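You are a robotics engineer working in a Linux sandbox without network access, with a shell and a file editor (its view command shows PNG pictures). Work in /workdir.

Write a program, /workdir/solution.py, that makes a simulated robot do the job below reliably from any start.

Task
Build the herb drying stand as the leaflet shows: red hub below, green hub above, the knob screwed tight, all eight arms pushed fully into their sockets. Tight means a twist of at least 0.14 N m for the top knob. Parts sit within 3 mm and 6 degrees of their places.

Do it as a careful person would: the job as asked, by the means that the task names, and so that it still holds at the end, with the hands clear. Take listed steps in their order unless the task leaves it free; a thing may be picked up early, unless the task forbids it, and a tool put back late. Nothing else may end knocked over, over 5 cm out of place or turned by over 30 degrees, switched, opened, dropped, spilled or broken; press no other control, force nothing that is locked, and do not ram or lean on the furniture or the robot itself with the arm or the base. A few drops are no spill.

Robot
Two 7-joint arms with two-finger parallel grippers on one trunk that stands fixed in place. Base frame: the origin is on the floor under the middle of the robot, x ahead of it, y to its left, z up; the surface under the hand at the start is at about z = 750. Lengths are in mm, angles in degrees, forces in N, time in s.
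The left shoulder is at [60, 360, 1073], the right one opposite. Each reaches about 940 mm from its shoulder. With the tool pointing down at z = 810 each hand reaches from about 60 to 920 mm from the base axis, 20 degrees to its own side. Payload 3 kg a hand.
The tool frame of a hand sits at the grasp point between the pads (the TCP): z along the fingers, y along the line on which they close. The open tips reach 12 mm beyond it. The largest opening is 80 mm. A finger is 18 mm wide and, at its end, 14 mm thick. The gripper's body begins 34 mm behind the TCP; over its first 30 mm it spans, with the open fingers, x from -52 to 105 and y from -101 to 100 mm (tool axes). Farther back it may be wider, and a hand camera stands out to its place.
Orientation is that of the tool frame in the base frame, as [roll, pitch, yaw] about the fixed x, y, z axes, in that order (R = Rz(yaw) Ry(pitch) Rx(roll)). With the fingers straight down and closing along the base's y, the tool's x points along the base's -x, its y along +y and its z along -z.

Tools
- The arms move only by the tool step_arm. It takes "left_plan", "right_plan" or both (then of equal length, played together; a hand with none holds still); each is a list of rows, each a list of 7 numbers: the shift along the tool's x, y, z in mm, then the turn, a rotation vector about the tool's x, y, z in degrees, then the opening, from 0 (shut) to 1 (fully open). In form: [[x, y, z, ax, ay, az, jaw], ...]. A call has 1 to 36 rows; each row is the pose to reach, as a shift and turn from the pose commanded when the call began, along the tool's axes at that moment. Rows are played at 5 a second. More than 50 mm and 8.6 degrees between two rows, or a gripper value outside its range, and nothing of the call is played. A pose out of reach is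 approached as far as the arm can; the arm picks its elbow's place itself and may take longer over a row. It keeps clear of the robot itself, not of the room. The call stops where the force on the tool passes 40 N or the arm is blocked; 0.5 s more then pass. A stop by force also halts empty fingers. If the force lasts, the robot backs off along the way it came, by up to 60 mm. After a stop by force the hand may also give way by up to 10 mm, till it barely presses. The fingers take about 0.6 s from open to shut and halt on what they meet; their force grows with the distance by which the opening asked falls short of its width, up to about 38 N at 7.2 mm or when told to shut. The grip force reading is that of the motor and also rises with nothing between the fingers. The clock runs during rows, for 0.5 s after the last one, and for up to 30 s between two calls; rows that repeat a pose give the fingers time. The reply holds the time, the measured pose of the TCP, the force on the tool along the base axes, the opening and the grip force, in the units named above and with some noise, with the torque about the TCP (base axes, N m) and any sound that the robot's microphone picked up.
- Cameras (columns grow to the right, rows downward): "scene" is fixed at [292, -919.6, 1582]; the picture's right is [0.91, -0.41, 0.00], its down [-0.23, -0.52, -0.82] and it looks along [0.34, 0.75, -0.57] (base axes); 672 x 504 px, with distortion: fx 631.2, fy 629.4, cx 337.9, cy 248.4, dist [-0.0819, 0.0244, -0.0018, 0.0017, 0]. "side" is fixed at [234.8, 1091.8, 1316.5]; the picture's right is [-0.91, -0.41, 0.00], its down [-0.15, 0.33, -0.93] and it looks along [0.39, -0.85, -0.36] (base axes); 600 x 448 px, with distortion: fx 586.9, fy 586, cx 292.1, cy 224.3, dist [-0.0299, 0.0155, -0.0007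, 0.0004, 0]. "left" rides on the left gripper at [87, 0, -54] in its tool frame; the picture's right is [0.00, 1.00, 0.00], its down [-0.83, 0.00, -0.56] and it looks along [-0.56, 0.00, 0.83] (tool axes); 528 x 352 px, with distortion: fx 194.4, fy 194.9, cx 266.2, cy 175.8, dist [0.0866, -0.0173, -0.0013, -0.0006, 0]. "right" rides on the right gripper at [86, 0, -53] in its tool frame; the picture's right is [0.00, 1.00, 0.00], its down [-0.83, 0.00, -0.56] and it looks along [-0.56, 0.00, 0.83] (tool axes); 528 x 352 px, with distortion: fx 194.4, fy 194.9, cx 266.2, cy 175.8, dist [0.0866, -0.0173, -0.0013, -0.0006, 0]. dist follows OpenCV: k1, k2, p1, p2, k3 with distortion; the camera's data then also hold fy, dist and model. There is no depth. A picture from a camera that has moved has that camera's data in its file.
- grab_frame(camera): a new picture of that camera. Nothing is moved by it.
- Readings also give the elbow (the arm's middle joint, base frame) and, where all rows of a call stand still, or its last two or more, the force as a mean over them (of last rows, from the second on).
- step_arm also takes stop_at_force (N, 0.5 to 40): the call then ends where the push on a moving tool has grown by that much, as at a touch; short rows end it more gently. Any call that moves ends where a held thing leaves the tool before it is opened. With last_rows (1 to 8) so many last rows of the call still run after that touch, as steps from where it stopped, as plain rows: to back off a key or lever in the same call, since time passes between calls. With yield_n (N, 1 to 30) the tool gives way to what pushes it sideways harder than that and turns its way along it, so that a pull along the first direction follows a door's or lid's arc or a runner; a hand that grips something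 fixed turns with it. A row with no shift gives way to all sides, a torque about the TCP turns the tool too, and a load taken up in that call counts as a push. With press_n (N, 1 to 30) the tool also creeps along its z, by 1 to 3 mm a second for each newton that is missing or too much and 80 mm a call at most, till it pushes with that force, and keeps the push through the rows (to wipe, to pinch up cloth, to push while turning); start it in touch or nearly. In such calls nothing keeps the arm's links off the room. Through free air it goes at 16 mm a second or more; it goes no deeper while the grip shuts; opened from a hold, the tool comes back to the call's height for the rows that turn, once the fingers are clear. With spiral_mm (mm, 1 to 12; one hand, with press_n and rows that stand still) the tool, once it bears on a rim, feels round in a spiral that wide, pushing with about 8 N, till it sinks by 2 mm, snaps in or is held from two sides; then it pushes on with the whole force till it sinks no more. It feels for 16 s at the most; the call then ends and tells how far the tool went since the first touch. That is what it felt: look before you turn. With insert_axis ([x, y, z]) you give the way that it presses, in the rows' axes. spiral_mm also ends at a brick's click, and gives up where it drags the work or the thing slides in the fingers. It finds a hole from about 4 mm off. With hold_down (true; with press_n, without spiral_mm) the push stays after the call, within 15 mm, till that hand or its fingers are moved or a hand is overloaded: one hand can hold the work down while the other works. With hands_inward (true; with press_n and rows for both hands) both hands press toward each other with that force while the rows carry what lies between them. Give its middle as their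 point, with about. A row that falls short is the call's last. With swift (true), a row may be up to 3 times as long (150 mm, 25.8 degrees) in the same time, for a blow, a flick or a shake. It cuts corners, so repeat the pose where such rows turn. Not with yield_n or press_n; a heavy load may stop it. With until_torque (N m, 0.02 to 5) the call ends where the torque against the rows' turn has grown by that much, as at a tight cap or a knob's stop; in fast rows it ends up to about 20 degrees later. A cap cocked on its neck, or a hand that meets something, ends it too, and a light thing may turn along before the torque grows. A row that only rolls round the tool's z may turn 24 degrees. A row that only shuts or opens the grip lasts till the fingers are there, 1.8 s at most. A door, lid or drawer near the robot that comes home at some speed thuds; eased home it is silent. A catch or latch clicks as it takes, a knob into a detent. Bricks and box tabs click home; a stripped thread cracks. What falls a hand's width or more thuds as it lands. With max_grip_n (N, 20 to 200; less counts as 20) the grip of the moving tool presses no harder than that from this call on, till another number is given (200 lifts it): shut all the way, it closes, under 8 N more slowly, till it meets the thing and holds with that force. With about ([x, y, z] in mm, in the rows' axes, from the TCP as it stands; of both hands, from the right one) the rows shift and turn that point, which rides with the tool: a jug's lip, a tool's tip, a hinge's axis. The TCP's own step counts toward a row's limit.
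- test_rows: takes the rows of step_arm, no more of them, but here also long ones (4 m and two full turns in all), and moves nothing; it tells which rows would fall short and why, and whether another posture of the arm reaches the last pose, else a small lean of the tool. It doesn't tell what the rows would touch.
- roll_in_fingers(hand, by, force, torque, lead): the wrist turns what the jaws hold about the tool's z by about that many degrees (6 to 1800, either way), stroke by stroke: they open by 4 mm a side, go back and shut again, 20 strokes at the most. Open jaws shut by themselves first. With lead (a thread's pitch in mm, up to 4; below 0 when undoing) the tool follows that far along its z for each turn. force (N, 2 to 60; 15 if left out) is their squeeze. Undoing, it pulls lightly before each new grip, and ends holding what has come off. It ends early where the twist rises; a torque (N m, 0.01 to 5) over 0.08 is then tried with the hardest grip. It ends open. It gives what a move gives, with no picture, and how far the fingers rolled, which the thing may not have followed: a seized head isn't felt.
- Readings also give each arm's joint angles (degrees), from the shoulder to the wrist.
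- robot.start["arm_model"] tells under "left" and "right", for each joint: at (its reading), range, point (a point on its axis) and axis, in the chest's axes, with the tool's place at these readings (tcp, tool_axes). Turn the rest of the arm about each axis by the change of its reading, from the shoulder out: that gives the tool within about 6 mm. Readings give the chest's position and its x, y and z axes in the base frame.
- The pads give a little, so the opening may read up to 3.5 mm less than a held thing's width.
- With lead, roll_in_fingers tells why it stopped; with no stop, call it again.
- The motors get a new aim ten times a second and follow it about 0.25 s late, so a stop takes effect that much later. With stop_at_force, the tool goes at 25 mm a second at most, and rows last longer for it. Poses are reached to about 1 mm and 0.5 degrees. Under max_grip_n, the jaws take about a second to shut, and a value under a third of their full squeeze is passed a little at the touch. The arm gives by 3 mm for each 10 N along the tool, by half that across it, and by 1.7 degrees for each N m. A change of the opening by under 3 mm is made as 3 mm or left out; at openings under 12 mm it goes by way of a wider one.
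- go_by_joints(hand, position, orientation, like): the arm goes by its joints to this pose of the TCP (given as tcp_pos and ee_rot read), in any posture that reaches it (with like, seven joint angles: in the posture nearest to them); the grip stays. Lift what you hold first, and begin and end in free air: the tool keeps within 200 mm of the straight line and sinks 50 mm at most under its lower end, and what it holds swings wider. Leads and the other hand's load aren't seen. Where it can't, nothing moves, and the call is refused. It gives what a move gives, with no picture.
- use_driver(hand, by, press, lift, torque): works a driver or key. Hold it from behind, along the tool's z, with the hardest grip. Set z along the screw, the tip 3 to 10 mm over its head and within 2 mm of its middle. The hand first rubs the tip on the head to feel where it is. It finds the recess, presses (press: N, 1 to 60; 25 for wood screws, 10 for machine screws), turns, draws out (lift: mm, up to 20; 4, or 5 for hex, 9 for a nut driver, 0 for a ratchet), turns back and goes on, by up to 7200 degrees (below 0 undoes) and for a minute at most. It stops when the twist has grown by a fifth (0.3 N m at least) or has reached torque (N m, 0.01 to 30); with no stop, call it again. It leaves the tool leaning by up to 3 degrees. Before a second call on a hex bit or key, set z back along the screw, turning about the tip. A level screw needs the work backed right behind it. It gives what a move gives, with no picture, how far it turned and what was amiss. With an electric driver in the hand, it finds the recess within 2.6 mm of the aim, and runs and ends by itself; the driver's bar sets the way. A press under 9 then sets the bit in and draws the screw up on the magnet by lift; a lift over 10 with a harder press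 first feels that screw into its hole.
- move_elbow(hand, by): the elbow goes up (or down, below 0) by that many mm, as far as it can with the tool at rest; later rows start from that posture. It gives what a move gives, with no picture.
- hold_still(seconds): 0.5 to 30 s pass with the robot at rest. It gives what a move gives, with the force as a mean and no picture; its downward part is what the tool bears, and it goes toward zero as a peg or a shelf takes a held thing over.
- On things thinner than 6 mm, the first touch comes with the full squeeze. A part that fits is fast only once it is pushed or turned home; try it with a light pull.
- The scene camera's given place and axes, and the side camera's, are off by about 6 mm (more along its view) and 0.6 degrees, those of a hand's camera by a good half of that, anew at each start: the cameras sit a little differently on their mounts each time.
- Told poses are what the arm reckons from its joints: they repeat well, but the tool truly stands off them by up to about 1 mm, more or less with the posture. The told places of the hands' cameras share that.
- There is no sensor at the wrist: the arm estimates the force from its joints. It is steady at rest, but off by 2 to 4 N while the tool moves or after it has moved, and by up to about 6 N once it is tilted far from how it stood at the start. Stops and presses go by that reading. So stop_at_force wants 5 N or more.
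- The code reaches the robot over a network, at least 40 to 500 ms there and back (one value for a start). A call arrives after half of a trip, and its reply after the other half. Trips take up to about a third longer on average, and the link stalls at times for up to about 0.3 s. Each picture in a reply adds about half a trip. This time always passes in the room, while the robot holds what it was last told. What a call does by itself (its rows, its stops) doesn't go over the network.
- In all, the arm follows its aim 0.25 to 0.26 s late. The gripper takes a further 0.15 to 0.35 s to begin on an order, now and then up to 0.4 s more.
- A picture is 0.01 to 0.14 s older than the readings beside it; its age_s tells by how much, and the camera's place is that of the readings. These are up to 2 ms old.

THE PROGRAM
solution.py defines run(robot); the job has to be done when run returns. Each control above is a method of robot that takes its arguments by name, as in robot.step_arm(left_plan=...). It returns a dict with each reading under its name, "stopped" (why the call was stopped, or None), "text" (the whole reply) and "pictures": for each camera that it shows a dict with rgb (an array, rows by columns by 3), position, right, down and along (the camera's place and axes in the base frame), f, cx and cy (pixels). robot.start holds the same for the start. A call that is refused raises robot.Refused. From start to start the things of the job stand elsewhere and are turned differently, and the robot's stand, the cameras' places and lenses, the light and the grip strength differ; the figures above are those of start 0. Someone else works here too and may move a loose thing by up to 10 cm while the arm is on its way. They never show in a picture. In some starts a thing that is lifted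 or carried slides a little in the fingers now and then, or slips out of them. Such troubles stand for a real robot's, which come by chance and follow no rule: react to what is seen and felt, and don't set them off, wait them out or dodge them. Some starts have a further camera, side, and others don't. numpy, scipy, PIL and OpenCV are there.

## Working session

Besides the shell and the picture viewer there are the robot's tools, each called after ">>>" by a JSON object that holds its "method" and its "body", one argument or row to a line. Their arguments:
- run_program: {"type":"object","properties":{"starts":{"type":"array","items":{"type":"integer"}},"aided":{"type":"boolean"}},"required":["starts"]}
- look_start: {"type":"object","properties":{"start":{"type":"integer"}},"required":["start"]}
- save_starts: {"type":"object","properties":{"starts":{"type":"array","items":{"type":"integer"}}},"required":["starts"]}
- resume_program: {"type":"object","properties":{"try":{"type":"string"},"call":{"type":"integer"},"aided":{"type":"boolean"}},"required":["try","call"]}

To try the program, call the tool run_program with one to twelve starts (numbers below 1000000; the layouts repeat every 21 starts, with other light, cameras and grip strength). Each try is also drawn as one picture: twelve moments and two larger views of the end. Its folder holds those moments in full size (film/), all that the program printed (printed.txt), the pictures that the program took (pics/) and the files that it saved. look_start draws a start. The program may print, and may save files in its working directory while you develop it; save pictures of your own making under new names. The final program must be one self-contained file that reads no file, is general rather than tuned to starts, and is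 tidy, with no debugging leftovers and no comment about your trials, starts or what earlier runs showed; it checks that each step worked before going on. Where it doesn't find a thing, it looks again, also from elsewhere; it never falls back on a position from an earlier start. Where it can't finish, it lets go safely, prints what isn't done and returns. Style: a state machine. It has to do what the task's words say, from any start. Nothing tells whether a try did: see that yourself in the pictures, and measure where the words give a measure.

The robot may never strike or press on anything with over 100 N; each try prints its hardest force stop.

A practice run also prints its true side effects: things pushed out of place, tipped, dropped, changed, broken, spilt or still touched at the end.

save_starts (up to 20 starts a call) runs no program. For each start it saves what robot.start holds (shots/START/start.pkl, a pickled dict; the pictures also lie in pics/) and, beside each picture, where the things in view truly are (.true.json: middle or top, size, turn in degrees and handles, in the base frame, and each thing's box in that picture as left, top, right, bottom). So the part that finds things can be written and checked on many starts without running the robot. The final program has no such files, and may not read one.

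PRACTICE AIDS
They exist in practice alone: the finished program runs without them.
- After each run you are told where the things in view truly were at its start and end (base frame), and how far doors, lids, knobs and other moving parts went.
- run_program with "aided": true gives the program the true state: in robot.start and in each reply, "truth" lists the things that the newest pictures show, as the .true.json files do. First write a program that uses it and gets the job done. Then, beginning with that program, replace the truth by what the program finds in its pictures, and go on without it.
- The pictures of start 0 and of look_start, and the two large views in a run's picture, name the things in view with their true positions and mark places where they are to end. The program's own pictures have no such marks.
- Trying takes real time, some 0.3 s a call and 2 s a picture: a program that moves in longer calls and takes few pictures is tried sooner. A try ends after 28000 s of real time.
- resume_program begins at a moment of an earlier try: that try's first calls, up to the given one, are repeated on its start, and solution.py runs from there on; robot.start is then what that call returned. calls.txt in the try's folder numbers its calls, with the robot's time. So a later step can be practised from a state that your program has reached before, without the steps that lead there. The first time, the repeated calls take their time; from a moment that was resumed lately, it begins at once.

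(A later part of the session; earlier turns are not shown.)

```bash
cd /workdir; ls; ls src dev runs; cat src/a_geometry.py src/b_shape.py src/c_parts.py
```

```text
dev
pics
runs
shots
solution.py
src
start0
dev:
base.py
build.py
col.py
geo.py
geo1.py
kin0.py
m.py
mont.py
t1.py
t2.py
tab.py
x0.py
x1.py
x2.py

runs:
003_start1
004_start0
005_start0
006_start13
007_start13
008_start0
009_start13
010_start13
011_start13
012_start13
013_start13
014_start13
015_start13
016_start13

src:
a_geometry.py
b_shape.py
c_parts.py
d_vision.py
e_arm.py
f_rig.py
g_room.py
h_bench.py
from functools import lru_cache

import cv2
import numpy as np
from scipy.spatial import cKDTree
from scipy.spatial.transform import Rotation

X, Y, Z = np.eye(3)


# ----------------------------------------------------------------------------
# Poses: 4 x 4 matrices, lengths in mm, angles in degrees
# ----------------------------------------------------------------------------

def unit(v):
    v = np.asarray(v, float)
    return v / np.maximum(np.linalg.norm(v, axis=-1, keepdims=True), 1e-12)


def pose(place=(0, 0, 0), axes=None):
    T = np.eye(4)
    T[:3, 3] = place
    if axes is not None:
        T[:3, :3] = axes
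    return T


def shift(x=0.0, y=0.0, z=0.0):
    return pose((x, y, z))


def turn(axis, degrees=1.0):
    return pose(axes=Rotation.from_rotvec(np.asarray(axis, float) * degrees, degrees=True).as_matrix())


def nudge(step):
    """The pose of a shift and a rotation vector."""
    return pose(step[:3]) @ turn(step[3:])


def inverse(T):
    return pose(-T[:3, :3].T @ T[:3, 3], T[:3, :3].T)


def between(A, B):
    """Shift and rotation vector that lead from pose A to pose B, in A's axes."""
    T = inverse(A) @ B
    return np.r_[T[:3, 3], Rotation.from_matrix(T[:3, :3]).as_rotvec(degrees=True)]


def apply(T, points):
    return np.asarray(points, float) @ T[:3, :3].T + T[:3, 3]


def angle(a, b):
    return np.degrees(np.arccos(np.clip(unit(a) @ unit(b), -1, 1)))


def heading(v):
    return np.degrees(np.arctan2(v[1], v[0]))


def wrap(degrees, period=360.0):
    return (degrees + period / 2) % period - period / 2


def frame(place, z, x):
    """The pose whose z axis is z and whose x axis is as near to x as can be."""
    z = unit(z)
    y = unit(np.cross(z, x))
    return pose(place, np.column_stack([np.cross(y, z), y, z]))


# ----------------------------------------------------------------------------
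# Shapes: solids that hide things, and the edges that they show in a picture
# ----------------------------------------------------------------------------

CREASE, HOLE = 0, 1


class Shape:
    def __init__(self, colour, spacing=2.0):
        self.colour = colour
        self.spacing = spacing
        self.marks = np.zeros((0, 10))   # point, tangent, way into the hole, kind
        self.rings = np.zeros((0, 8))    # centre, axis, radius, slope
        self.cones = np.zeros((0, 9))    # base, axis, length, radius, slope
        self.boxes = np.zeros((0, 15))   # centre, three axes, half sizes
        self.eggs = []                   # centre, half sizes

    def _steps(self, length, least=1):
        n = max(least, int(round(length / self.spacing)))
        return (np.arange(n) + 0.5) / n

    def _mark(self, T, points, tangents, inward, kind):
        R = T[:3, :3].T
        rows = np.column_stack([apply(T, points), tangents @ R, inward @ R, np.full(len(points), kind)])
        self.marks = np.vstack([self.marks, rows])

    def line(self, T, a, b, kind=CREASE, inward=Z):
        a, b = np.asarray(a, float), np.asarray(b, float)
        spacing = 0.5 if kind == HOLE else 1.0
        s = 0.08 + 0.84 * self._steps(np.linalg.norm(b - a) / spacing, 2)[:, None]
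        self._mark(T, a + s * (b - a), np.tile(unit(b - a), (len(s), 1)), np.tile(inward, (len(s), 1)), kind)

    def circle(self, T, z, r, kind=CREASE):
        a = 2 * np.pi * self._steps(2 * np.pi * r, 12)
        out = np.column_stack([np.cos(a), np.sin(a), 0 * a])
        self._mark(T, r * out + z * Z, np.cross(Z, out), -out, kind)

    def square_hole(self, T, z, half):
        for k in range(4):
            self.line(T @ turn(Z, 90 * k), (half, -half, z), (half, half, z), HOLE, -X)

    def turned(self, T, profile, sharp=(), outline=True):
        """A solid of revolution about T's z from (z, radius) pairs; sharp lists the pairs that show a rim."""
        for (z0, r0), (z1, r1) in zip(profile, profile[1:]):
            if z1 - z0 < 1e-6:
                continue
            slope = (r1 - r0) / (z1 - z0)
            self.cones = np.vstack([self.cones, np.r_[apply(T, z0 * Z), T[:3, 2], z1 - z0, r0, slope]])
            for s in self._steps(z1 - z0) if outline else ():
                ring = np.r_[apply(T, (z0 + s * (z1 - z0)) * Z), T[:3, 2], r0 + s * (r1 - r0), slope]
                self.rings = np.vstack([self.rings, ring])
        for k in sharp:
            self.circle(T, *profile[k])

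    def block(self, T, low, high, edges=True):
        low, high = np.asarray(low, float), np.asarray(high, float)
        self.boxes = np.vstack([self.boxes, np.r_[apply(T, (low + high) / 2), T[:3, :3].T.ravel(), (high - low) / 2]])
        for k in range(3) if edges else ():
            for u in (low, high):
                for v in (low, high):
                    a = low.copy()
                    a[(k + 1) % 3], a[(k + 2) % 3] = u[(k + 1) % 3], v[(k + 2) % 3]
                    b = a.copy()
                    b[k] = high[k]
                    self.line(T, a, b)

    def egg(self, z, radius, height):
        self.eggs.append((z * Z, np.array([radius, radius, height])))
        a = np.linspace(0.2, np.pi - 0.2, 8)
        self.turned(shift(z=z), list(zip(-height * np.cos(a), radius * np.sin(a))), outline=False)

    def edges(self, eye):
        """Edge points as seen from eye (own frame): rows like marks, and which of them exist."""
        centre, axis, r, slope = self.rings[:, :3], self.rings[:, 3:6], self.rings[:, 6:7], self.rings[:, 7:]
        d = centre - eye
        along = np.sum(d * axis, 1, keepdims=True)
        across = d - along * axis
        cos = (slope * along - r) / np.maximum(np.linalg.norm(across, axis=1, keepdims=True), 1e-6)
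        real = np.abs(cos[:, 0]) < 0.98
        cos = np.clip(cos, -1, 1)
        rows = [self.marks]
        for sign in (1, -1):
            out = cos * unit(across) + sign * np.sqrt(1 - cos ** 2) * np.cross(axis, unit(across))
            rows.append(np.column_stack([centre + r * out, unit(axis + slope * out), -out, 0 * r]))
        for centre, size in self.eggs:
            e = (eye - centre) / size
            a = np.linspace(0, 2 * np.pi, 48, endpoint=False)
            out = np.column_stack([np.cos(a), np.sin(a)]) @ frame(e, e, X + 0.37 * Y)[:3, :2].T
            points = centre + size * (e / (e @ e) + np.sqrt(1 - 1 / (e @ e)) * out)
            rows.append(np.column_stack([points, unit(size * np.cross(e, out)), -out, 0 * a]))
        return np.vstack(rows), np.r_[np.ones(len(self.marks), bool), real, real, np.ones(48 * len(self.eggs), bool)]

    def hit(self, eye, rays, reach, grow=0.0):
        """Which of the unit rays from eye meet the shape within reach, the shape grown by some mm."""
        found = np.zeros(len(rays), bool)
        reach = np.broadcast_to(reach, len(rays))[:, None]
        if len(self.cones):
            axis, length, radius, slope = self.cones[:, 3:6], *self.cones[:, 6:].T
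            e = eye - self.cones[:, :3]
            z0 = np.sum(e * axis, 1)
            dz = rays @ axis.T
            dz = np.where(np.abs(dz) < 1e-9, 1e-9, dz)
            ta, tb = (-grow - z0) / dz, (length + grow - z0) / dz
            t0, t1 = np.maximum(np.minimum(ta, tb), 0), np.minimum(np.maximum(ta, tb), reach)
            r0 = radius + grow * np.hypot(1, slope) + slope * z0
            a = 1 - dz ** 2 * (1 + slope ** 2)
            b = rays @ e.T - z0 * dz - r0 * slope * dz
            c = np.sum(e * e, 1) - z0 ** 2 - r0 ** 2
            mid = np.minimum(np.maximum(-b / np.where(np.abs(a) < 1e-9, 1e-9, a), t0), t1)
            inside = np.min([(a * t + 2 * b) * t + c for t in (t0, t1, mid)], axis=0) < 0
            found |= np.any(inside & (t0 < t1) & (length + 2 * grow > 0), 1)
        for box in self.boxes:
            axes, half = box[3:12].reshape(3, 3), box[12:] + grow
            e, d = axes @ (eye - box[:3]), rays @ axes.T
            d = np.where(np.abs(d) < 1e-9, 1e-9, d)
            ta, tb = (-half - e) / d, (half - e) / d
            found |= np.maximum(np.minimum(ta, tb).max(1), 0) < np.minimum(np.maximum(ta, tb).min(1), reach[:, 0])
        return found

    def cloud(self, spacing=6.0):
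        """Points all over the surface."""
        def spread(low, high):
            return np.linspace(low, high, int(np.ceil((high - low) / spacing)) + 1)
        points = []
        for cone in self.cones:
            length, radius, slope = cone[6:]
            T = frame(cone[:3], cone[3:6], X + 0.37 * Y + 0.11 * Z)
            for z in spread(0, length * np.hypot(1, slope)) / np.hypot(1, slope):
                r = radius + slope * z
                a = spread(0, 2 * np.pi * r)[1:] / r
                points.append(apply(T, np.column_stack([r * np.cos(a), r * np.sin(a), z + 0 * a])))
        for box in self.boxes:
            grid = np.stack(np.meshgrid(*[spread(-h, h) for h in box[12:]]), -1).reshape(-1, 3)
            skin = grid[np.any(np.abs(grid) > box[12:] - 1e-6, 1)]
            points.append(box[:3] + skin @ box[3:12].reshape(3, 3))
        return np.vstack(points)


# ----------------------------------------------------------------------------
# The kit and the gripper. Each part's z is its axis, its origin at its lower end.
# ----------------------------------------------------------------------------

HERE = np.eye(4)
ARM_LENGTH = 130.0
SOCKET_RISE = 15.0
SOCKET_DEPTH = 18.3
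POST_SQUARE_TOP, POST_TOP = 209.0, 221.0
SEAT = {"post": 6.0, "red": 133.0, "spacer": 159.0, "green": 189.0, "knob": 215.0}   # heights over the foot's sole


def socket(hub, k):
    """The mouth of a hub's socket in the hub's frame: z points out of it, x upward."""
    bearing = 90 * k + (45 if hub == "green" else 0)
    return turn(Z, bearing) @ shift(z=6.0) @ turn(Y, 90 - SOCKET_RISE) @ turn(Z, 180) @ shift(z=40.0)


def foot_shape():
    s = Shape("iron", 3.0)
    s.turned(HERE, [(0, 60), (3.5, 60), (14, 28), (20, 20.7), (28, 20.7)], sharp=(0, 1, 4))
    s.square_hole(HERE, 28, 9.1)
    return s


def post_shape():
    s = Shape("wood")
    s.block(HERE, (-8.9, -8.9, 0), (8.9, 8.9, 22))
    s.turned(HERE, [(22, 15), (34, 15), (40, 11.2), (68, 12.6), (109.5, 10.6), (115.3, 15), (127, 15)], sharp=(0, 6))
    s.block(HERE, (-7, -7, 127), (7, 7, POST_SQUARE_TOP))
    s.turned(HERE, [(POST_SQUARE_TOP, 2.7), (POST_TOP, 2.7)], outline=False)
    return s


def hub_shape(colour):
    s = Shape(colour)
    s.turned(HERE, [(0, 16.9), (26, 16.9)], sharp=(0, 1))
    for z in (0, 26):
        s.square_hole(HERE, z, 7.25)
    for k in range(4):
        s.turned(socket(colour, k), [(-25, 9.25), (0, 9.25)], sharp=(1,))
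        s.circle(socket(colour, k), 0, 6.25, HOLE)
    return s


def spacer_shape():
    s = Shape("brown")
    s.turned(HERE, [(0, 14.9), (30, 14.9)], sharp=(0, 1))
    for z in (0, 30):
        s.circle(HERE, z, 10.45, HOLE)
    return s


def knob_shape():
    s = Shape("brass", 1.5)
    s.turned(HERE, [(0, 13), (3, 13), (6, 9)], sharp=(0,))
    s.egg(18.0, 14.3, 14.6)
    return s


def arm_shape():
    s = Shape("wood", 2.5)
    s.turned(HERE, [(0, 5.2), (0.8, 6), (ARM_LENGTH - 0.8, 6), (ARM_LENGTH, 5.2)], sharp=(0, 3))
    return s


def rest_shape():
    s = Shape("wood")
    s.block(HERE, (-14, -14, -5), (1, 14, 5), edges=False)
    return s


def gripper_shape(width, camera=True):
    """The hand in its tool frame; the first two boxes are the finger tips."""
    s = Shape("rubber", 1.0)
    for low, high in (((-9.5, 0, -7), (9.5, 14, 12)), ((-10, 7, -22), (10, 22, -7)), ((-11, 3, -34), (11, 27, -22))):
        for T in (HERE, turn(Z, 180)):
            s.block(T @ shift(y=width / 2), low, high, edges=False)
    s.block(HERE, (-22, -96, -45), (22, 96, -34), edges=False)
    s.block(HERE, (-31, -102, -100), (31, 102, -45), edges=False)
    s.block(HERE, (-53, -20, -82), (-31, 20, -38), edges=False)
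    s.block(HERE, (-55, -55, -160), (55, 55, -100), edges=False)
    if camera:
        s.block(HERE, (68, -15, -78), (108, 15, -38), edges=False)
        s.block(HERE, (31, -6, -92), (70, 6, -58), edges=False)
    return s


def pads_shape(width):
    """The edges of the finger pads that the hand's own camera sees."""
    s = Shape("rubber", 1.0)
    for sign in (1, -1):
        def corner(x, y, z):
            return x, sign * (width / 2 + y), z
        s.line(HERE, corner(9.6, 1, 9.0), corner(9.6, 7, 9.0))
        s.line(HERE, corner(-6.6, 1.5, -6.4), corner(-6.6, 6, -6.4))
        s.line(HERE, corner(9.6, 9.0, 9.0), corner(9.5, 9.1, -6.1))
        s.line(HERE, corner(9.5, 7.8, -6.1), corner(-6.6, 7.6, -6.4))
    return s


SHAPES = {"foot": foot_shape(), "post": post_shape(), "red": hub_shape("red"), "green": hub_shape("green"),
          "spacer": spacer_shape(), "knob": knob_shape(), "arm": arm_shape(), "rest": rest_shape()}
CLOUDS = {kind: shape.cloud() for kind, shape in SHAPES.items()}
MIDDLE = {"foot": 10.0, "post": 100.0, "red": 13.0, "green": 13.0, "spacer": 15.0, "knob": 17.0,
          "arm": ARM_LENGTH / 2, "rest": 0.0}


class Body:
    """A thing and its pose: in the base frame, or in the tool frame of the hand that holds it."""

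    def __init__(self, kind, T, hand=None, shape=None):
        self.kind, self.T, self.hand = kind, T, hand
        self.shape = shape or SHAPES[kind]

    def placed(self, tools):
        return self.T if self.hand is None else tools[self.hand] @ self.T

    @property
    def middle(self):
        return apply(self.T, MIDDLE[self.kind] * Z)
```

```bash
cd /workdir; cat src/d_vision.py src/e_arm.py
```

```text
# ----------------------------------------------------------------------------
# Vision: colours, and poses from edges
# ----------------------------------------------------------------------------

def ramp(value, none, full):
    return np.clip((value - none) / (full - none), 0, 1)


def likeness(rgb, colour):
    """How much each pixel looks like a material, from 0 to 1."""
    r, g, b = np.moveaxis(np.maximum(rgb, 0) + 6.0, -1, 0)
    warm, cool, top = np.log(r / g), np.log(b / g), np.maximum(np.maximum(r, g), b)
    if colour == "red":
        return ramp(warm, 0.42, 0.7) * ramp(warm + cool, -0.15, 0.15)
    if colour == "green":
        return ramp(warm, -0.1, -0.25) * ramp(cool, -0.12, -0.3)
    if colour == "wood":
        return ramp(warm - cool, 0.15, 0.4) * ramp(warm, 0.0, 0.1) * ramp(warm, 0.8, 0.6) * ramp(top, 45, 80)
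    if colour == "brass":
        return ramp(cool, -0.35, -0.7) * ramp(warm, -0.05, 0.08) * ramp(warm, 0.7, 0.5)
    if colour == "brown":
        return ramp(warm, 0.18, 0.35) * ramp(warm, 1.0, 0.8) * ramp(cool, -0.15, -0.35) * ramp(top, 190, 140)
    if colour == "iron":
        return ramp(warm - cool, -0.12, 0.08) * ramp(warm - cool, 0.75, 0.5) * ramp(top, 210, 160)
    if colour == "rubber":
        return ramp(top, 140, 90)
    return ramp(warm - cool, 0.16, 0.02) * ramp(cool, -0.2, -0.1) * ramp(top, 35, 60)   # the blue mat


def camera_pose(picture):
    return frame(picture["position"], picture["along"], picture["right"])


def behind(eye, points, bodies, tools, grow):
    """Which points (base frame) one of the bodies, grown by some mm, hides from eye."""
    rays, reach = unit(points - eye), np.linalg.norm(points - eye, axis=1)
    found = np.zeros(len(points), bool)
    for body in bodies:
        back = inverse(body.placed(tools))
        found |= body.shape.hit(apply(back, eye), rays @ back[:3, :3].T, reach - 2.5 * grow, grow)
    return found


class View:
    """One picture of a hand's camera, with where both hands stood."""

    def __init__(self, picture, side, tools, widths, mounts):
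        self.side, self.tools, self.mounts = side, tools, mounts
        self.width = widths[side]
        self.rgb = np.asarray(picture["rgb"], np.float32)
        self.lens = np.array([[picture["f"], 0, picture["cx"]],
                              [0, picture.get("fy", picture["f"]), picture["cy"]], [0, 0, 1.0]])
        self.dist = np.asarray(picture.get("dist", np.zeros(5)), float)
        self.hands = [Body("hand", HERE, s, gripper_shape(widths[s], s != side)) for s in tools]

    @property
    def eye(self):
        return self.tools[self.side] @ self.mounts[self.side]

    def project(self, points):
        """Pixels of points that are given in the camera's frame."""
        x, y = np.clip(points[:, :2] / np.maximum(points[:, 2:], 1.0), -1.9, 1.9).T
        k1, k2, p1, p2, k3 = self.dist
        r2 = np.minimum(x * x + y * y, 3.6)
        gain = 1 + r2 * (k1 + r2 * (k2 + r2 * k3))
        bent = np.column_stack([x * gain + 2 * p1 * x * y + p2 * (r2 + 2 * x * x),
                                y * gain + 2 * p2 * x * y + p1 * (r2 + 2 * y * y)])
        return bent * np.diag(self.lens)[:2] + self.lens[:2, 2]

    def within(self, pixels, margin=5):
        return np.all((pixels > margin) & (pixels < np.array(self.rgb.shape[1::-1]) - 1 - margin), axis=-1)

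    def sample(self, pixels):
        pixels = pixels.astype(np.float32)
        return cv2.remap(self.rgb, pixels[..., 0], pixels[..., 1], cv2.INTER_CUBIC, borderMode=cv2.BORDER_REPLICATE)

    def hidden(self, points, bodies):
        return behind(self.eye[:3, 3], points, bodies + self.hands, self.tools, 1.0)


class Edges:
    """The edges that a body should show in a view, and what the picture has near them."""

    def __init__(self, view, eye, body, others):
        self.view, self.shape = view, body.shape
        placed = body.placed(view.tools)
        T = inverse(eye) @ placed
        origin = inverse(T)[:3, 3]
        rows, keep = body.shape.edges(origin)
        seen = apply(T, rows[:, :3])
        keep &= (seen[:, 2] > 15) & view.within(view.project(seen))
        rows = rows[keep]
        reach = np.linalg.norm(rows[:, :3] - origin, axis=1)
        rays = unit(rows[:, :3] - origin)
        keep = ~body.shape.hit(origin, rays, reach - 0.5, -0.15)
        if body.kind != "pads":
            keep[keep] = ~view.hidden(apply(placed, rows[keep, :3]), [b for b in others if b is not body])
        keep &= np.linalg.norm(np.cross(rays, rows[:, 3:6]), axis=1) > 0.15
        rows, rays = rows[keep], rays[keep]

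        across = unit(np.cross(rays, rows[:, 3:6]))
        one, two = (body.shape.hit(origin, unit(rays + s * across * 1.5 / view.lens[0, 0]), 1e4) for s in (1, -1))
        self.outline = (one != two) & (rows[:, 9] != HOLE)
        self.hole = rows[:, 9] == HOLE
        flip = np.where(self.hole, np.sum(across * rows[:, 6:9], 1) < 0, one & ~two)
        across[flip] *= -1

        self.points = apply(T, rows[:, :3])
        self.pixels = view.project(self.points)
        along = view.project(apply(T, rows[:, :3] + 0.1 * rows[:, 3:6])) - self.pixels
        self.normals = unit(along[:, ::-1] * (1, -1))
        outward = view.project(apply(T, rows[:, :3] + 0.1 * across)) - self.pixels
        self.normals *= np.where(np.sum(outward * self.normals, 1) < 0, -1, 1)[:, None]

    def search(self, span):
        """For each point the offset (px) of the best edge within span along its normal, and its weight."""
        steps = np.arange(-span - 3, span + 3.01, 0.5)
        line = self.pixels[:, None] + steps[:, None] * self.normals[:, None]
        along = (self.normals[:, ::-1] * (1, -1))[:, None]
        profile = sum(self.view.sample(line + k * along) for k in (-1, 0, 1)) / 3
        n = len(steps) - 10

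        def at(values, k):
            return values[:, 5 + k:5 + k + n]

        change = (at(profile, 2) - at(profile, -2)) / 2 + at(profile, 1) - at(profile, -1)
        strength = np.linalg.norm(change, axis=2)
        like = likeness(profile, self.shape.colour)
        inner, outer = (at(like, -3) + at(like, -5)) / 2, (at(like, 3) + at(like, 5)) / 2
        fits = np.where(self.outline[:, None], (0.05 + inner) * (1 - 0.75 * outer), 0.1 + 0.4 * np.maximum(inner, outer))
        fits = np.where(self.hole[:, None], (change.sum(2) < 0) * (0.3 + 0.7 * inner), fits)
        worth = fits * ramp(strength, 6, 40)
        peak = np.zeros_like(strength, bool)
        peak[:, 1:-1] = (strength[:, 1:-1] >= strength[:, :-2]) & (strength[:, 1:-1] > strength[:, 2:])
        offsets = steps[5:-5]
        best = np.argmax(peak * worth * strength ** 0.3 * np.exp(-(offsets / span) ** 2), 1).clip(1, n - 2)
        row = np.arange(len(best))
        a, b, c = (strength[row, best + k] for k in (-1, 0, 1))
        fine = 0.25 * np.clip((a - c) / np.minimum(a - 2 * b + c, -1e-6), -1, 1)
        return offsets[best] + fine, (peak * worth)[row, best]

    def slopes(self, T):
        """How the points move along their normals (px) as a frame at T (camera's frame) shifts and turns."""
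        gradient = np.column_stack([np.sum((self.view.project(self.points + 0.05 * d) - self.pixels) * self.normals, 1)
                                    for d in (X, Y, Z)]) / 0.05 @ T[:3, :3]
        return np.hstack([gradient, np.radians(np.cross(apply(inverse(T), self.points), gradient))])


class Free:
    """A body whose pose is to be measured, and how far it may be off along and about the axes of pivot."""

    def __init__(self, body, spread, pivot=None):
        self.body, self.spread = body, np.asarray(spread, float)
        self.pivot = body.T if pivot is None else pivot
        self.rest = inverse(self.pivot) @ body.T
        self.step = np.zeros(6)
        self.match = 0.0     # share of the expected edges that were found
        self.count = 0       # how many were expected
        self.doubt = self.spread

    def move(self, step):
        self.step = self.step + step
        self.body.T = self.pivot @ nudge(self.step) @ self.rest


VIEW_SPREAD = np.array([0.35, 0.35, 0.35, 0.08, 0.08, 0.08, 0.15])   # camera's pose and the outlines' bias (px)
MOUNT_SPREAD = np.array([4.0, 4.0, 5.0, 0.4, 0.4, 0.4])


def fit(views, free, others=(), spans=(6, 4, 3, 2, 2), told_mount=None):
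    """Moves the free bodies until their edges lie on those of the views.

    With told_mount, the mount of the views' camera is measured too."""
    others = [f.body for f in free if f.body.kind != "pads"] + list(others)
    first = 6 * len(free) + 6
    spread = np.concatenate([f.spread for f in free] + [MOUNT_SPREAD] + [VIEW_SPREAD] * len(views))
    drift = np.zeros((len(views), 7))
    mounts, side = views[0].mounts, views[0].side
    for span in spans:
        off = np.zeros(6) if told_mount is None else between(told_mount, mounts[side])
        H = np.diag(spread ** -2.0)
        pull = -np.concatenate([f.step for f in free] + [off, drift.ravel()]) / spread ** 2
        tally = np.zeros((len(free), 3))
        for v, view in enumerate(views):
            for i, f in enumerate(free):
                own = f.body.hand == view.side
                if f.body.kind == "pads" and not own:
                    continue
                eye = view.eye if own else view.eye @ nudge(drift[v, :6])
                edges = Edges(view, eye, f.body, others)
                if len(edges.points) < 4:
                    continue
                offset, weight = edges.search(span)
                miss = offset - drift[v, 6] * edges.outline
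                J = np.zeros((len(miss), len(spread)))
                J[:, 6 * i:6 * i + 6] = edges.slopes(inverse(eye) @ f.body.placed(view.tools) @ inverse(f.rest))
                camera = -edges.slopes(HERE)
                J[:, first - 6:first] = camera * (told_mount is not None)
                J[:, first + 7 * v:first + 7 * v + 7] = np.column_stack([camera * (not own), edges.outline])
                plain = edges.outline | edges.hole | (f.body.kind == "pads")
                tally[i] += plain.sum(), np.sum(plain * ramp(weight, 0.02, 0.3) * ramp(np.abs(miss), 1.6, 0.8)), 1
                weight = weight / (1 + (miss / (0.3 * span)) ** 2) ** 1.5 / 0.7 ** 2
                H += J.T @ (J * weight[:, None])
                pull += J.T @ (weight * miss)
        spreadings = np.linalg.inv(H)
        step = spreadings @ pull
        drift += step[first:].reshape(-1, 7)
        if told_mount is not None:
            mounts[side] = mounts[side] @ nudge(step[first - 6:first])
        for i, f in enumerate(free):
            f.move(step[6 * i:6 * i + 6])
            f.count, f.match = int(tally[i, 0]), tally[i, 1] / max(tally[i, 0], 20)
            f.doubt = np.sqrt(np.diag(spreadings)[6 * i:6 * i + 6])
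    return free


# ----------------------------------------------------------------------------
# The arms: postures, and how near they come to things
# ----------------------------------------------------------------------------

SIDES = ("left", "right")
SIGN = {"left": 1.0, "right": -1.0}
OTHER = {"left": "right", "right": "left"}
DOWN = turn(Y, 180)
JOINT_LOW = np.array([-164, -99, -164, 6, -164, -33, -209.0])
JOINT_HIGH = np.array([164, 99, 164, 174, 164, 179, 119.0])
UPPER_ARM, FOREARM, ELBOW_OFFSET, WRIST_OFFSET, HAND_LENGTH = 316.0, 384.0, 82.5, 88.0, 207.0


def spin(axis, radians):
    """Rotation matrices about one of the axes 0, 1, 2."""
    radians = np.asarray(radians, float)
    R = np.zeros(radians.shape + (3, 3))
    i, j = (axis + 1) % 3, (axis + 2) % 3
    R[..., axis, axis] = 1
    R[..., i, i] = R[..., j, j] = np.cos(radians)
    R[..., j, i] = np.sin(radians)
    R[..., i, j] = -R[..., j, i]
    return R


class Linkage:
    """One arm's kinematics; joint angles as the robot reads them."""

    def __init__(self, side, chest):
        self.shoulder = np.asarray(chest, float) + (60.0, 360.0 * SIGN[side], 0.0)
        self.sense = np.array([-SIGN[side], 1, -SIGN[side], -1, -SIGN[side], -1, -SIGN[side]])
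        self.zero = np.array([0, 0, 0, 0, 0, 180.0, 0])

    def forward(self, joints):
        """Elbows, wrists and tool poses for rows of joint angles."""
        q = np.radians(np.atleast_2d(joints) * self.sense + self.zero).T
        R = spin(2, q[0]) @ spin(1, q[1]) @ spin(2, q[2])
        elbow = self.shoulder + R @ (ELBOW_OFFSET, 0, UPPER_ARM)
        R = R @ spin(1, -q[3])
        wrist = elbow + R @ (-ELBOW_OFFSET, 0, FOREARM)
        R = R @ spin(2, q[4]) @ spin(1, -q[5])
        tools = np.tile(HERE, (len(wrist), 1, 1))
        tools[:, :3, 3] = wrist + R @ (WRIST_OFFSET, 0, -HAND_LENGTH)
        tools[:, :3, :3] = R @ DOWN[:3, :3] @ spin(2, q[6])
        return elbow, wrist, tools

    def postures(self, T):
        """The postures within the joints' ranges that put the tool at T, as rows of joint angles."""
        last = np.radians(np.arange(JOINT_LOW[6], JOINT_HIGH[6], 1.5) * self.sense[6])
        R6 = T[:3, :3] @ spin(2, -last) @ DOWN[:3, :3]
        back = np.einsum("nji,nj->ni", R6, self.shoulder - T[:3, 3] + R6 @ (WRIST_OFFSET, 0, -HAND_LENGTH))
        a, b = np.hypot(UPPER_ARM, ELBOW_OFFSET), np.hypot(FOREARM, ELBOW_OFFSET)
        cos = (np.sum(back ** 2, 1) - a * a - b * b) / (2 * a * b)
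        q4 = -np.arccos(cos.clip(-1, 1)) - np.arctan2(ELBOW_OFFSET, UPPER_ARM) - np.arctan2(ELBOW_OFFSET, FOREARM)
        sx, _, sz = (spin(1, q4) @ (-ELBOW_OFFSET, 0, -UPPER_ARM) + (ELBOW_OFFSET, 0, -FOREARM)).T
        ok = (np.abs(cos) < 1) & (np.abs(back[:, 1]) < np.abs(sx))
        q5 = np.arcsin(-back[ok, 1] / sx[ok])
        q5 = np.r_[q5, np.pi - q5]
        last, R6, back, q4, sx, sz = (np.concatenate([v[ok], v[ok]]) for v in (last, R6, back, q4, sx, sz))
        q6 = np.arctan2(back[:, 0], back[:, 2]) - np.arctan2(sx * np.cos(q5), sz)
        R = R6 @ spin(1, q6) @ spin(2, -q5) @ spin(1, q4)
        q1, q2, q3 = np.arctan2(R[:, 1, 2], R[:, 0, 2]), np.arccos(R[:, 2, 2].clip(-1, 1)), np.arctan2(R[:, 2, 1], -R[:, 2, 0])
        q = np.vstack([np.column_stack([q1 + k * np.pi, q2 * (1 - 2 * k), q3 + k * np.pi, q4, q5, q6, last]) for k in (0, 1)])
        middle = (JOINT_LOW + JOINT_HIGH) / 2
        joints = middle + wrap((np.degrees(q) - self.zero) * self.sense - middle)
        return joints[np.all((joints > JOINT_LOW + 2) & (joints < JOINT_HIGH - 2), 1) & (joints[:, 3] > 35)]

    @staticmethod
    def strain(joints):
        """How awkward postures are: near a joint's end, stretched out or with the elbow swung far."""
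        room = np.minimum(joints - JOINT_LOW, JOINT_HIGH - joints)
        return (3 * np.sum(ramp(room, 25, 0) ** 2, -1) + 4 * ramp(joints[..., 3], 65, 35) ** 2
                + (joints[..., 2] / 50) ** 2 + (joints[..., 0] / 120) ** 2 + (joints[..., 4] / 160) ** 2)

    def easiest(self, T, near=None, bond=1.0):
        """The strain and joint angles of the best posture for T, kept close to near if given."""
        joints = self.postures(T)
        if not len(joints):
            return np.inf, None
        cost = self.strain(joints)
        if near is not None:
            cost = cost + bond * np.sum(((joints - near) / 60) ** 2, 1)
        return cost.min(), joints[cost.argmin()]
```

```bash
cd /workdir; cat src/f_rig.py src/g_room.py src/h_bench.py
```

```text
# ----------------------------------------------------------------------------
# The robot: readings, rows and pictures
# ----------------------------------------------------------------------------

FULL_OPENING = 80.0


def line(A, B, pace=45.0, swing=8.0):
    """Poses from A (left out) straight to B, at most pace mm and swing degrees apart."""
    step = between(A, B)
    n = int(np.ceil(max(np.linalg.norm(step[:3]) / pace, np.linalg.norm(step[3:]) / swing, 1)))
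    return [A @ nudge(step * k / n) for k in range(1, n + 1)]


class Rig:
    def __init__(self, robot):
        self.robot = robot
        self.links = {s: Linkage(s, robot.start["chest position"]) for s in SIDES}
        self.tools, self.widths, self.joints, self.forces, self.torques = {}, {}, {}, {}, {}
        self.read(robot.start)
        self.openings = dict(self.widths)
        self.told_mounts = {s: inverse(self.tools[s]) @ camera_pose(robot.start["pictures"][s]) for s in SIDES}
        self.mounts = dict(self.told_mounts)

    def read(self, reply):
        self.reply = reply
        for s in SIDES:
            axes = Rotation.from_euler("xyz", reply[s + "_ee_rot"], degrees=True).as_matrix()
            self.tools[s] = pose(reply[s + "_tcp_pos"], axes)
            self.widths[s] = float(reply[s + "_width"])
            self.joints[s] = np.array(reply[s + "_joint angles"], float)
            self.forces[s] = np.array(reply[s + "_force"], float)
            self.torques[s] = np.array(reply[s + "_ft_torque"], float)
        return reply["stopped"] if "stopped" in reply else None

    def play(self, paths, **options):
        """Takes the hands through lists of poses; tells why it was stopped, if it was."""
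        count = max(len(path) for path in paths.values())
        paths = {s: path + path[-1:] * (count - len(path)) for s, path in paths.items()}
        for first in range(0, count, 20):
            plans = {}
            for s, path in paths.items():
                start = self.tools[s] if first == 0 else path[first - 1]
                jaw = float(np.clip(self.openings[s] / FULL_OPENING, 0, 1))
                plans[s + "_plan"] = [[*map(float, between(start, T)), jaw] for T in path[first:first + 20]]
            stopped = self.read(self.robot.step_arm(**plans, **options))
            if stopped:
                return stopped
        return None

    def go(self, goals, pace=45.0, swing=8.0, rest=0, **options):
        return self.play({s: line(self.tools[s], T, pace, swing) + [T] * rest for s, T in goals.items()}, **options)

    def still(self, sides, rows=1, **options):
        """Rows that leave the commanded poses as they are."""
        plans = {s + "_plan": [[0.0] * 6 + [float(np.clip(self.openings[s] / FULL_OPENING, 0, 1))]] * rows for s in sides}
        return self.read(self.robot.step_arm(**plans, **options))

    def grip(self, openings, **options):
        self.openings.update(openings)
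        return self.still(openings, 2, **options)

    def swing_to(self, side, T, joints):
        angles = Rotation.from_matrix(T[:3, :3]).as_euler("xyz", degrees=True)
        return self.read(self.robot.go_by_joints(hand=side, position=T[:3, 3].tolist(), orientation=angles.tolist(),
                                                 like=joints.tolist()))

    def look(self, side):
        picture = self.robot.grab_frame(camera=side)["pictures"][side]
        return View(picture, side, dict(self.tools), dict(self.widths), self.mounts)


# ----------------------------------------------------------------------------
# Free space: clearances, ways and places to look from
# ----------------------------------------------------------------------------

CORNERS = np.array([(i, j, k) for i in (-1, 1) for j in (-1, 1) for k in (-1, 1)], float)
HAND_CLOUD = gripper_shape(60).cloud(16.0)
BALL_RADII = np.array([48, 48, 50, 62, 78, 72, 65, 65, 70.0])


def arm_balls(link, joints):
    """Centres of balls that cover an arm from the back of the hand to the elbow."""
    elbow, wrist, tool = (v[0] for v in link.forward(joints))
    return np.vstack([apply(tool, np.outer((-150, -190, -225), Z)), wrist + np.outer(np.linspace(0, 1, 6), elbow - wrist)])


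class Board:
    """The work board: it lies along the base's axes, and the leaflet leans back behind it."""
    THICKNESS = 9.0

    def __init__(self, low, high, top):
        self.low, self.high, self.top = np.asarray(low, float), np.asarray(high, float), top

    def inside(self, points):
        """How far points lie inside the board's outline."""
        return np.minimum(points[..., :2] - self.low, self.high - points[..., :2]).min(-1)

    def height(self, points):
        return self.top - self.THICKNESS * (self.inside(points) < -2)

    def gap(self, points):
        over = points[:, 2] - self.height(points)
        before = self.high[0] + 65 + 0.5 * (points[:, 2] - self.top) - points[:, 0]
        beside = np.abs(points[:, 1] - (self.low[1] + self.high[1]) / 2) - 280
        return np.minimum(over, np.maximum(before, beside))


class Space:
    """The room as one hand meets it."""

    def __init__(self, rig, board, side, bodies, other_arm=True):
        self.link, self.board, other = rig.links[side], board, OTHER[side]
        fixed = [b for b in bodies if b.hand is None or (b.hand == other and other_arm)]
        clouds = [apply(b.placed(rig.tools), CLOUDS[b.kind]) for b in fixed]
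        self.points = np.vstack(clouds + [apply(rig.tools[other], HAND_CLOUD) if other_arm else 1e4 * Z])
        self.tree = cKDTree(self.points)
        self.balls = arm_balls(rig.links[other], rig.joints[other]) + (0 if other_arm else 1e4)
        self.load = np.vstack([apply(b.T, CLOUDS[b.kind][::3]) for b in bodies if b.hand == side] + [np.zeros((0, 3))])

    def hand_gap(self, T, width):
        """The hand's least distance from anything; the body counts as a little bigger than it is."""
        boxes = hand_boxes(round(width))
        centres, halves = boxes[:, :3], boxes[:, 12:] + 3.0 * (np.arange(len(boxes)) >= 6)[:, None]
        gap = self.board.gap(apply(T, (centres[:, None] + CORNERS * halves[:, None]).reshape(-1, 3))).min()
        near = self.tree.query_ball_point(apply(T, -70 * Z), 190)
        points = apply(inverse(T), np.vstack([self.points[near], self.balls]))
        beyond = np.abs(points[:, None] - centres) - halves
        distance = (np.linalg.norm(np.maximum(beyond, 0), axis=2) + np.minimum(beyond.max(2), 0)).min(1)
        distance[len(near):] -= BALL_RADII + 10
        return min(gap, distance.min(), 50.0)

    def arm_gap(self, joints):
        balls = arm_balls(self.link, joints)
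        apart = np.linalg.norm(balls[:, None] - self.balls, axis=2) - BALL_RADII - 10
        return np.min(np.min([self.tree.query(balls)[0], self.board.gap(balls), apart.min(1)], 0) - BALL_RADII)

    def load_gap(self, T):
        if not len(self.load):
            return np.inf
        points = apply(T, self.load)
        apart = np.linalg.norm(points[:, None] - self.balls, axis=2) - BALL_RADII
        return min(self.tree.query(points, distance_upper_bound=60)[0].min() - 4, self.board.gap(points).min(), apart.min())

    def gap(self, joints, width):
        T = self.link.forward(joints)[2][0]
        return min(self.hand_gap(T, width), self.arm_gap(joints), self.load_gap(T))

    def clear(self, stops, width, margin):
        """Whether a way through postures keeps the margin; at its ends it may be as near as they are."""
        ends = [min(self.gap(q, width), margin) - 2 for q in (stops[0], stops[-1])]
        way = np.vstack([np.linspace(a, b, 2 + int(np.abs(b - a) @ JOINT_LEVERS / 25))[1:] for a, b in zip(stops, stops[1:])])
        gone = np.cumsum(np.abs(np.diff(np.vstack([stops[0], way]), axis=0)) @ JOINT_LEVERS)
        wanted = np.minimum(np.minimum(ends[0] + 0.08 * gone, ends[1] + 0.08 * (gone[-1] - gone)), margin)
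        order = np.argsort(np.arange(len(way)) * 0.618 % 1)
        return all(self.gap(way[k], width) >= wanted[k] for k in order)

    def route(self, start, goal, width):
        """Postures through which the joints take the arm clear of everything to goal, or None."""
        def moved(joints, offset):
            return self.link.easiest(shift(*offset) @ self.link.forward(joints)[2][0], joints, 4.0)[1]

        ways = [[]]
        middle = (start + goal) / 2
        aside = np.sign(self.link.shoulder[1])
        for offset in ((0, 0, 60), (-40, 0, 120), (-110, 40 * aside, 80), (-90, 0, 200), (-30, 110 * aside, 90),
                       (-200, 100 * aside, 160), (-180, 0, 280)):
            a, m, b = (moved(q, offset) for q in (start, middle, goal))
            ways += [way for way in ([m], [a], [b], [a, b], [a, m, b]) if all(q is not None for q in way)]
        ways = [[start] + way + [goal] for way in ways]
        ways.sort(key=lambda way: np.sum(np.abs(np.diff(way, axis=0)) @ JOINT_LEVERS) + 100 * len(way))
        for margin in (28, 14):
            for way in ways:
                if self.clear(way, width, margin):
                    return way[1:]
        return None


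JOINT_LEVERS = np.radians([700, 700, 350, 450, 220, 240, 130])   # mm that the hand may go for a degree of each joint


@lru_cache(maxsize=None)
def hand_boxes(width):
    return gripper_shape(width).boxes


def vantage(rig, space, side, points, bodies, wish=None, distance=(105, 170), extra=0):
    """A tool pose and posture from which the hand's camera has a good view of points, or None.

    wish rates the way from the points to the camera: the lower, the better."""
    dice = np.random.default_rng(extra)
    target, link, mount = points.mean(0), rig.links[side], rig.mounts[side]
    hands = [Body("hand", HERE, s, gripper_shape(rig.widths[s], s != side)) for s in SIDES]
    options = []
    for yaw, slant, lean, u, v, far in dice.uniform((-180, -180, 0, -0.8, -0.6, distance[0]),
                                                    (180, 180, 1, 0.8, 0.25, distance[1]), (1500, 6)):
        T = turn(turn(Z, slant)[:3, 0], 65 * lean) @ turn(Z, yaw) @ DOWN
        T[:3, 3] = target - apply(T @ mount, far * unit((u, v, 1)))
        eye = T @ mount
        seen = apply(inverse(eye), points)
        outside = np.mean((np.abs(seen[:, 0]) > 1.12 * seen[:, 2]) | (np.abs(seen[:, 1]) > 0.78 * seen[:, 2]))
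        reach = np.linalg.norm(apply(T, -HAND_LENGTH * Z) - link.shoulder)
        if reach < 795 and T[2, 3] > space.board.top + 35:
            cost = 8 * outside + 0.6 * u * u + (far - distance[0]) / 70 + 0.4 * lean ** 2
            options.append((cost + (wish(unit(eye[:3, 3] - target)) if wish else 0), T))
    options.sort(key=lambda option: option[0])
    best = (np.inf, None, None)
    for cost, T in options[:400]:
        if cost > best[0]:
            break
        gap = space.hand_gap(T, rig.widths[side])
        strain, joints = link.easiest(T, rig.joints[side], 0.12) if gap > 14 else (np.inf, None)
        if cost + strain > best[0] or joints is None:
            continue
        gap = min(gap, space.arm_gap(joints), space.load_gap(T))
        covered = behind((T @ mount)[:3, 3], points, bodies + hands, {**rig.tools, side: T}, 2.0).mean()
        cost += strain + 6 * covered + 2 * ramp(gap, 35, 14)
        if gap > 14 and cost < best[0]:
            best = cost, T, joints
    return None if best[1] is None else best[1:]


# ----------------------------------------------------------------------------
# The bench: what is where, and getting about on it
# ----------------------------------------------------------------------------

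class Trouble(Exception):
    """A step did not go as it should."""


class Bench:
    def __init__(self, robot):
        self.rig = Rig(robot)
        self.board = None
        self.things = {}

    def bodies(self, *skip):
        return [b for b in self.things.values() if b not in skip]

    def space(self, side, *skip, other_arm=True):
        return Space(self.rig, self.board, side, self.bodies(*skip), other_arm)

    def travel(self, side, T, joints=None):
        """Takes a hand through free air to the pose T."""
        rig, link = self.rig, self.rig.links[side]
        if joints is None:
            joints = link.easiest(T, rig.joints[side], 0.12)[1]
        way = None if joints is None else self.space(side).route(rig.joints[side], joints, rig.widths[side])
        if way is None:
            raise Trouble(f"no free way for the {side} hand")
        stops = [rig.joints[side]]
        for goal in way:
            stops += pieces(link, stops[-1], goal)
        for q in stops[1:]:
            try:
                stopped = rig.swing_to(side, T if q is joints else link.forward(q)[2][0], q)
            except rig.robot.Refused as refusal:
                stopped = str(refusal)
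            if stopped:
                raise Trouble(f"the {side} arm did not get through: {stopped}")

    def park(self, side):
        T = shift(480, 400 * SIGN[side], self.board.top + 270) @ turn(Z, -60 * SIGN[side]) @ DOWN
        if np.linalg.norm(self.rig.tools[side][:3, 3] - T[:3, 3]) > 30:
            self.travel(side, T)

    def watch(self, side, points, wish=None, skip=(), **options):
        """Takes a hand to where its camera sees the points well, and a picture there."""
        found = vantage(self.rig, self.space(side), side, points, self.bodies(*skip), wish, **options)
        if found is None:
            raise Trouble(f"no place for the {side} hand to look from")
        self.travel(side, *found)
        return self.rig.look(side)


def pieces(link, start, goal):
    """Postures up to goal, so near each other that the tool goes about straight between them."""
    middle = (start + goal) / 2
    a, m, b = link.forward(np.array([start, middle, goal]))[2][:, :3, 3]
    if np.linalg.norm(m - (a + b) / 2) < 40:
        return [goal]
    return pieces(link, start, middle) + pieces(link, middle, goal)
```

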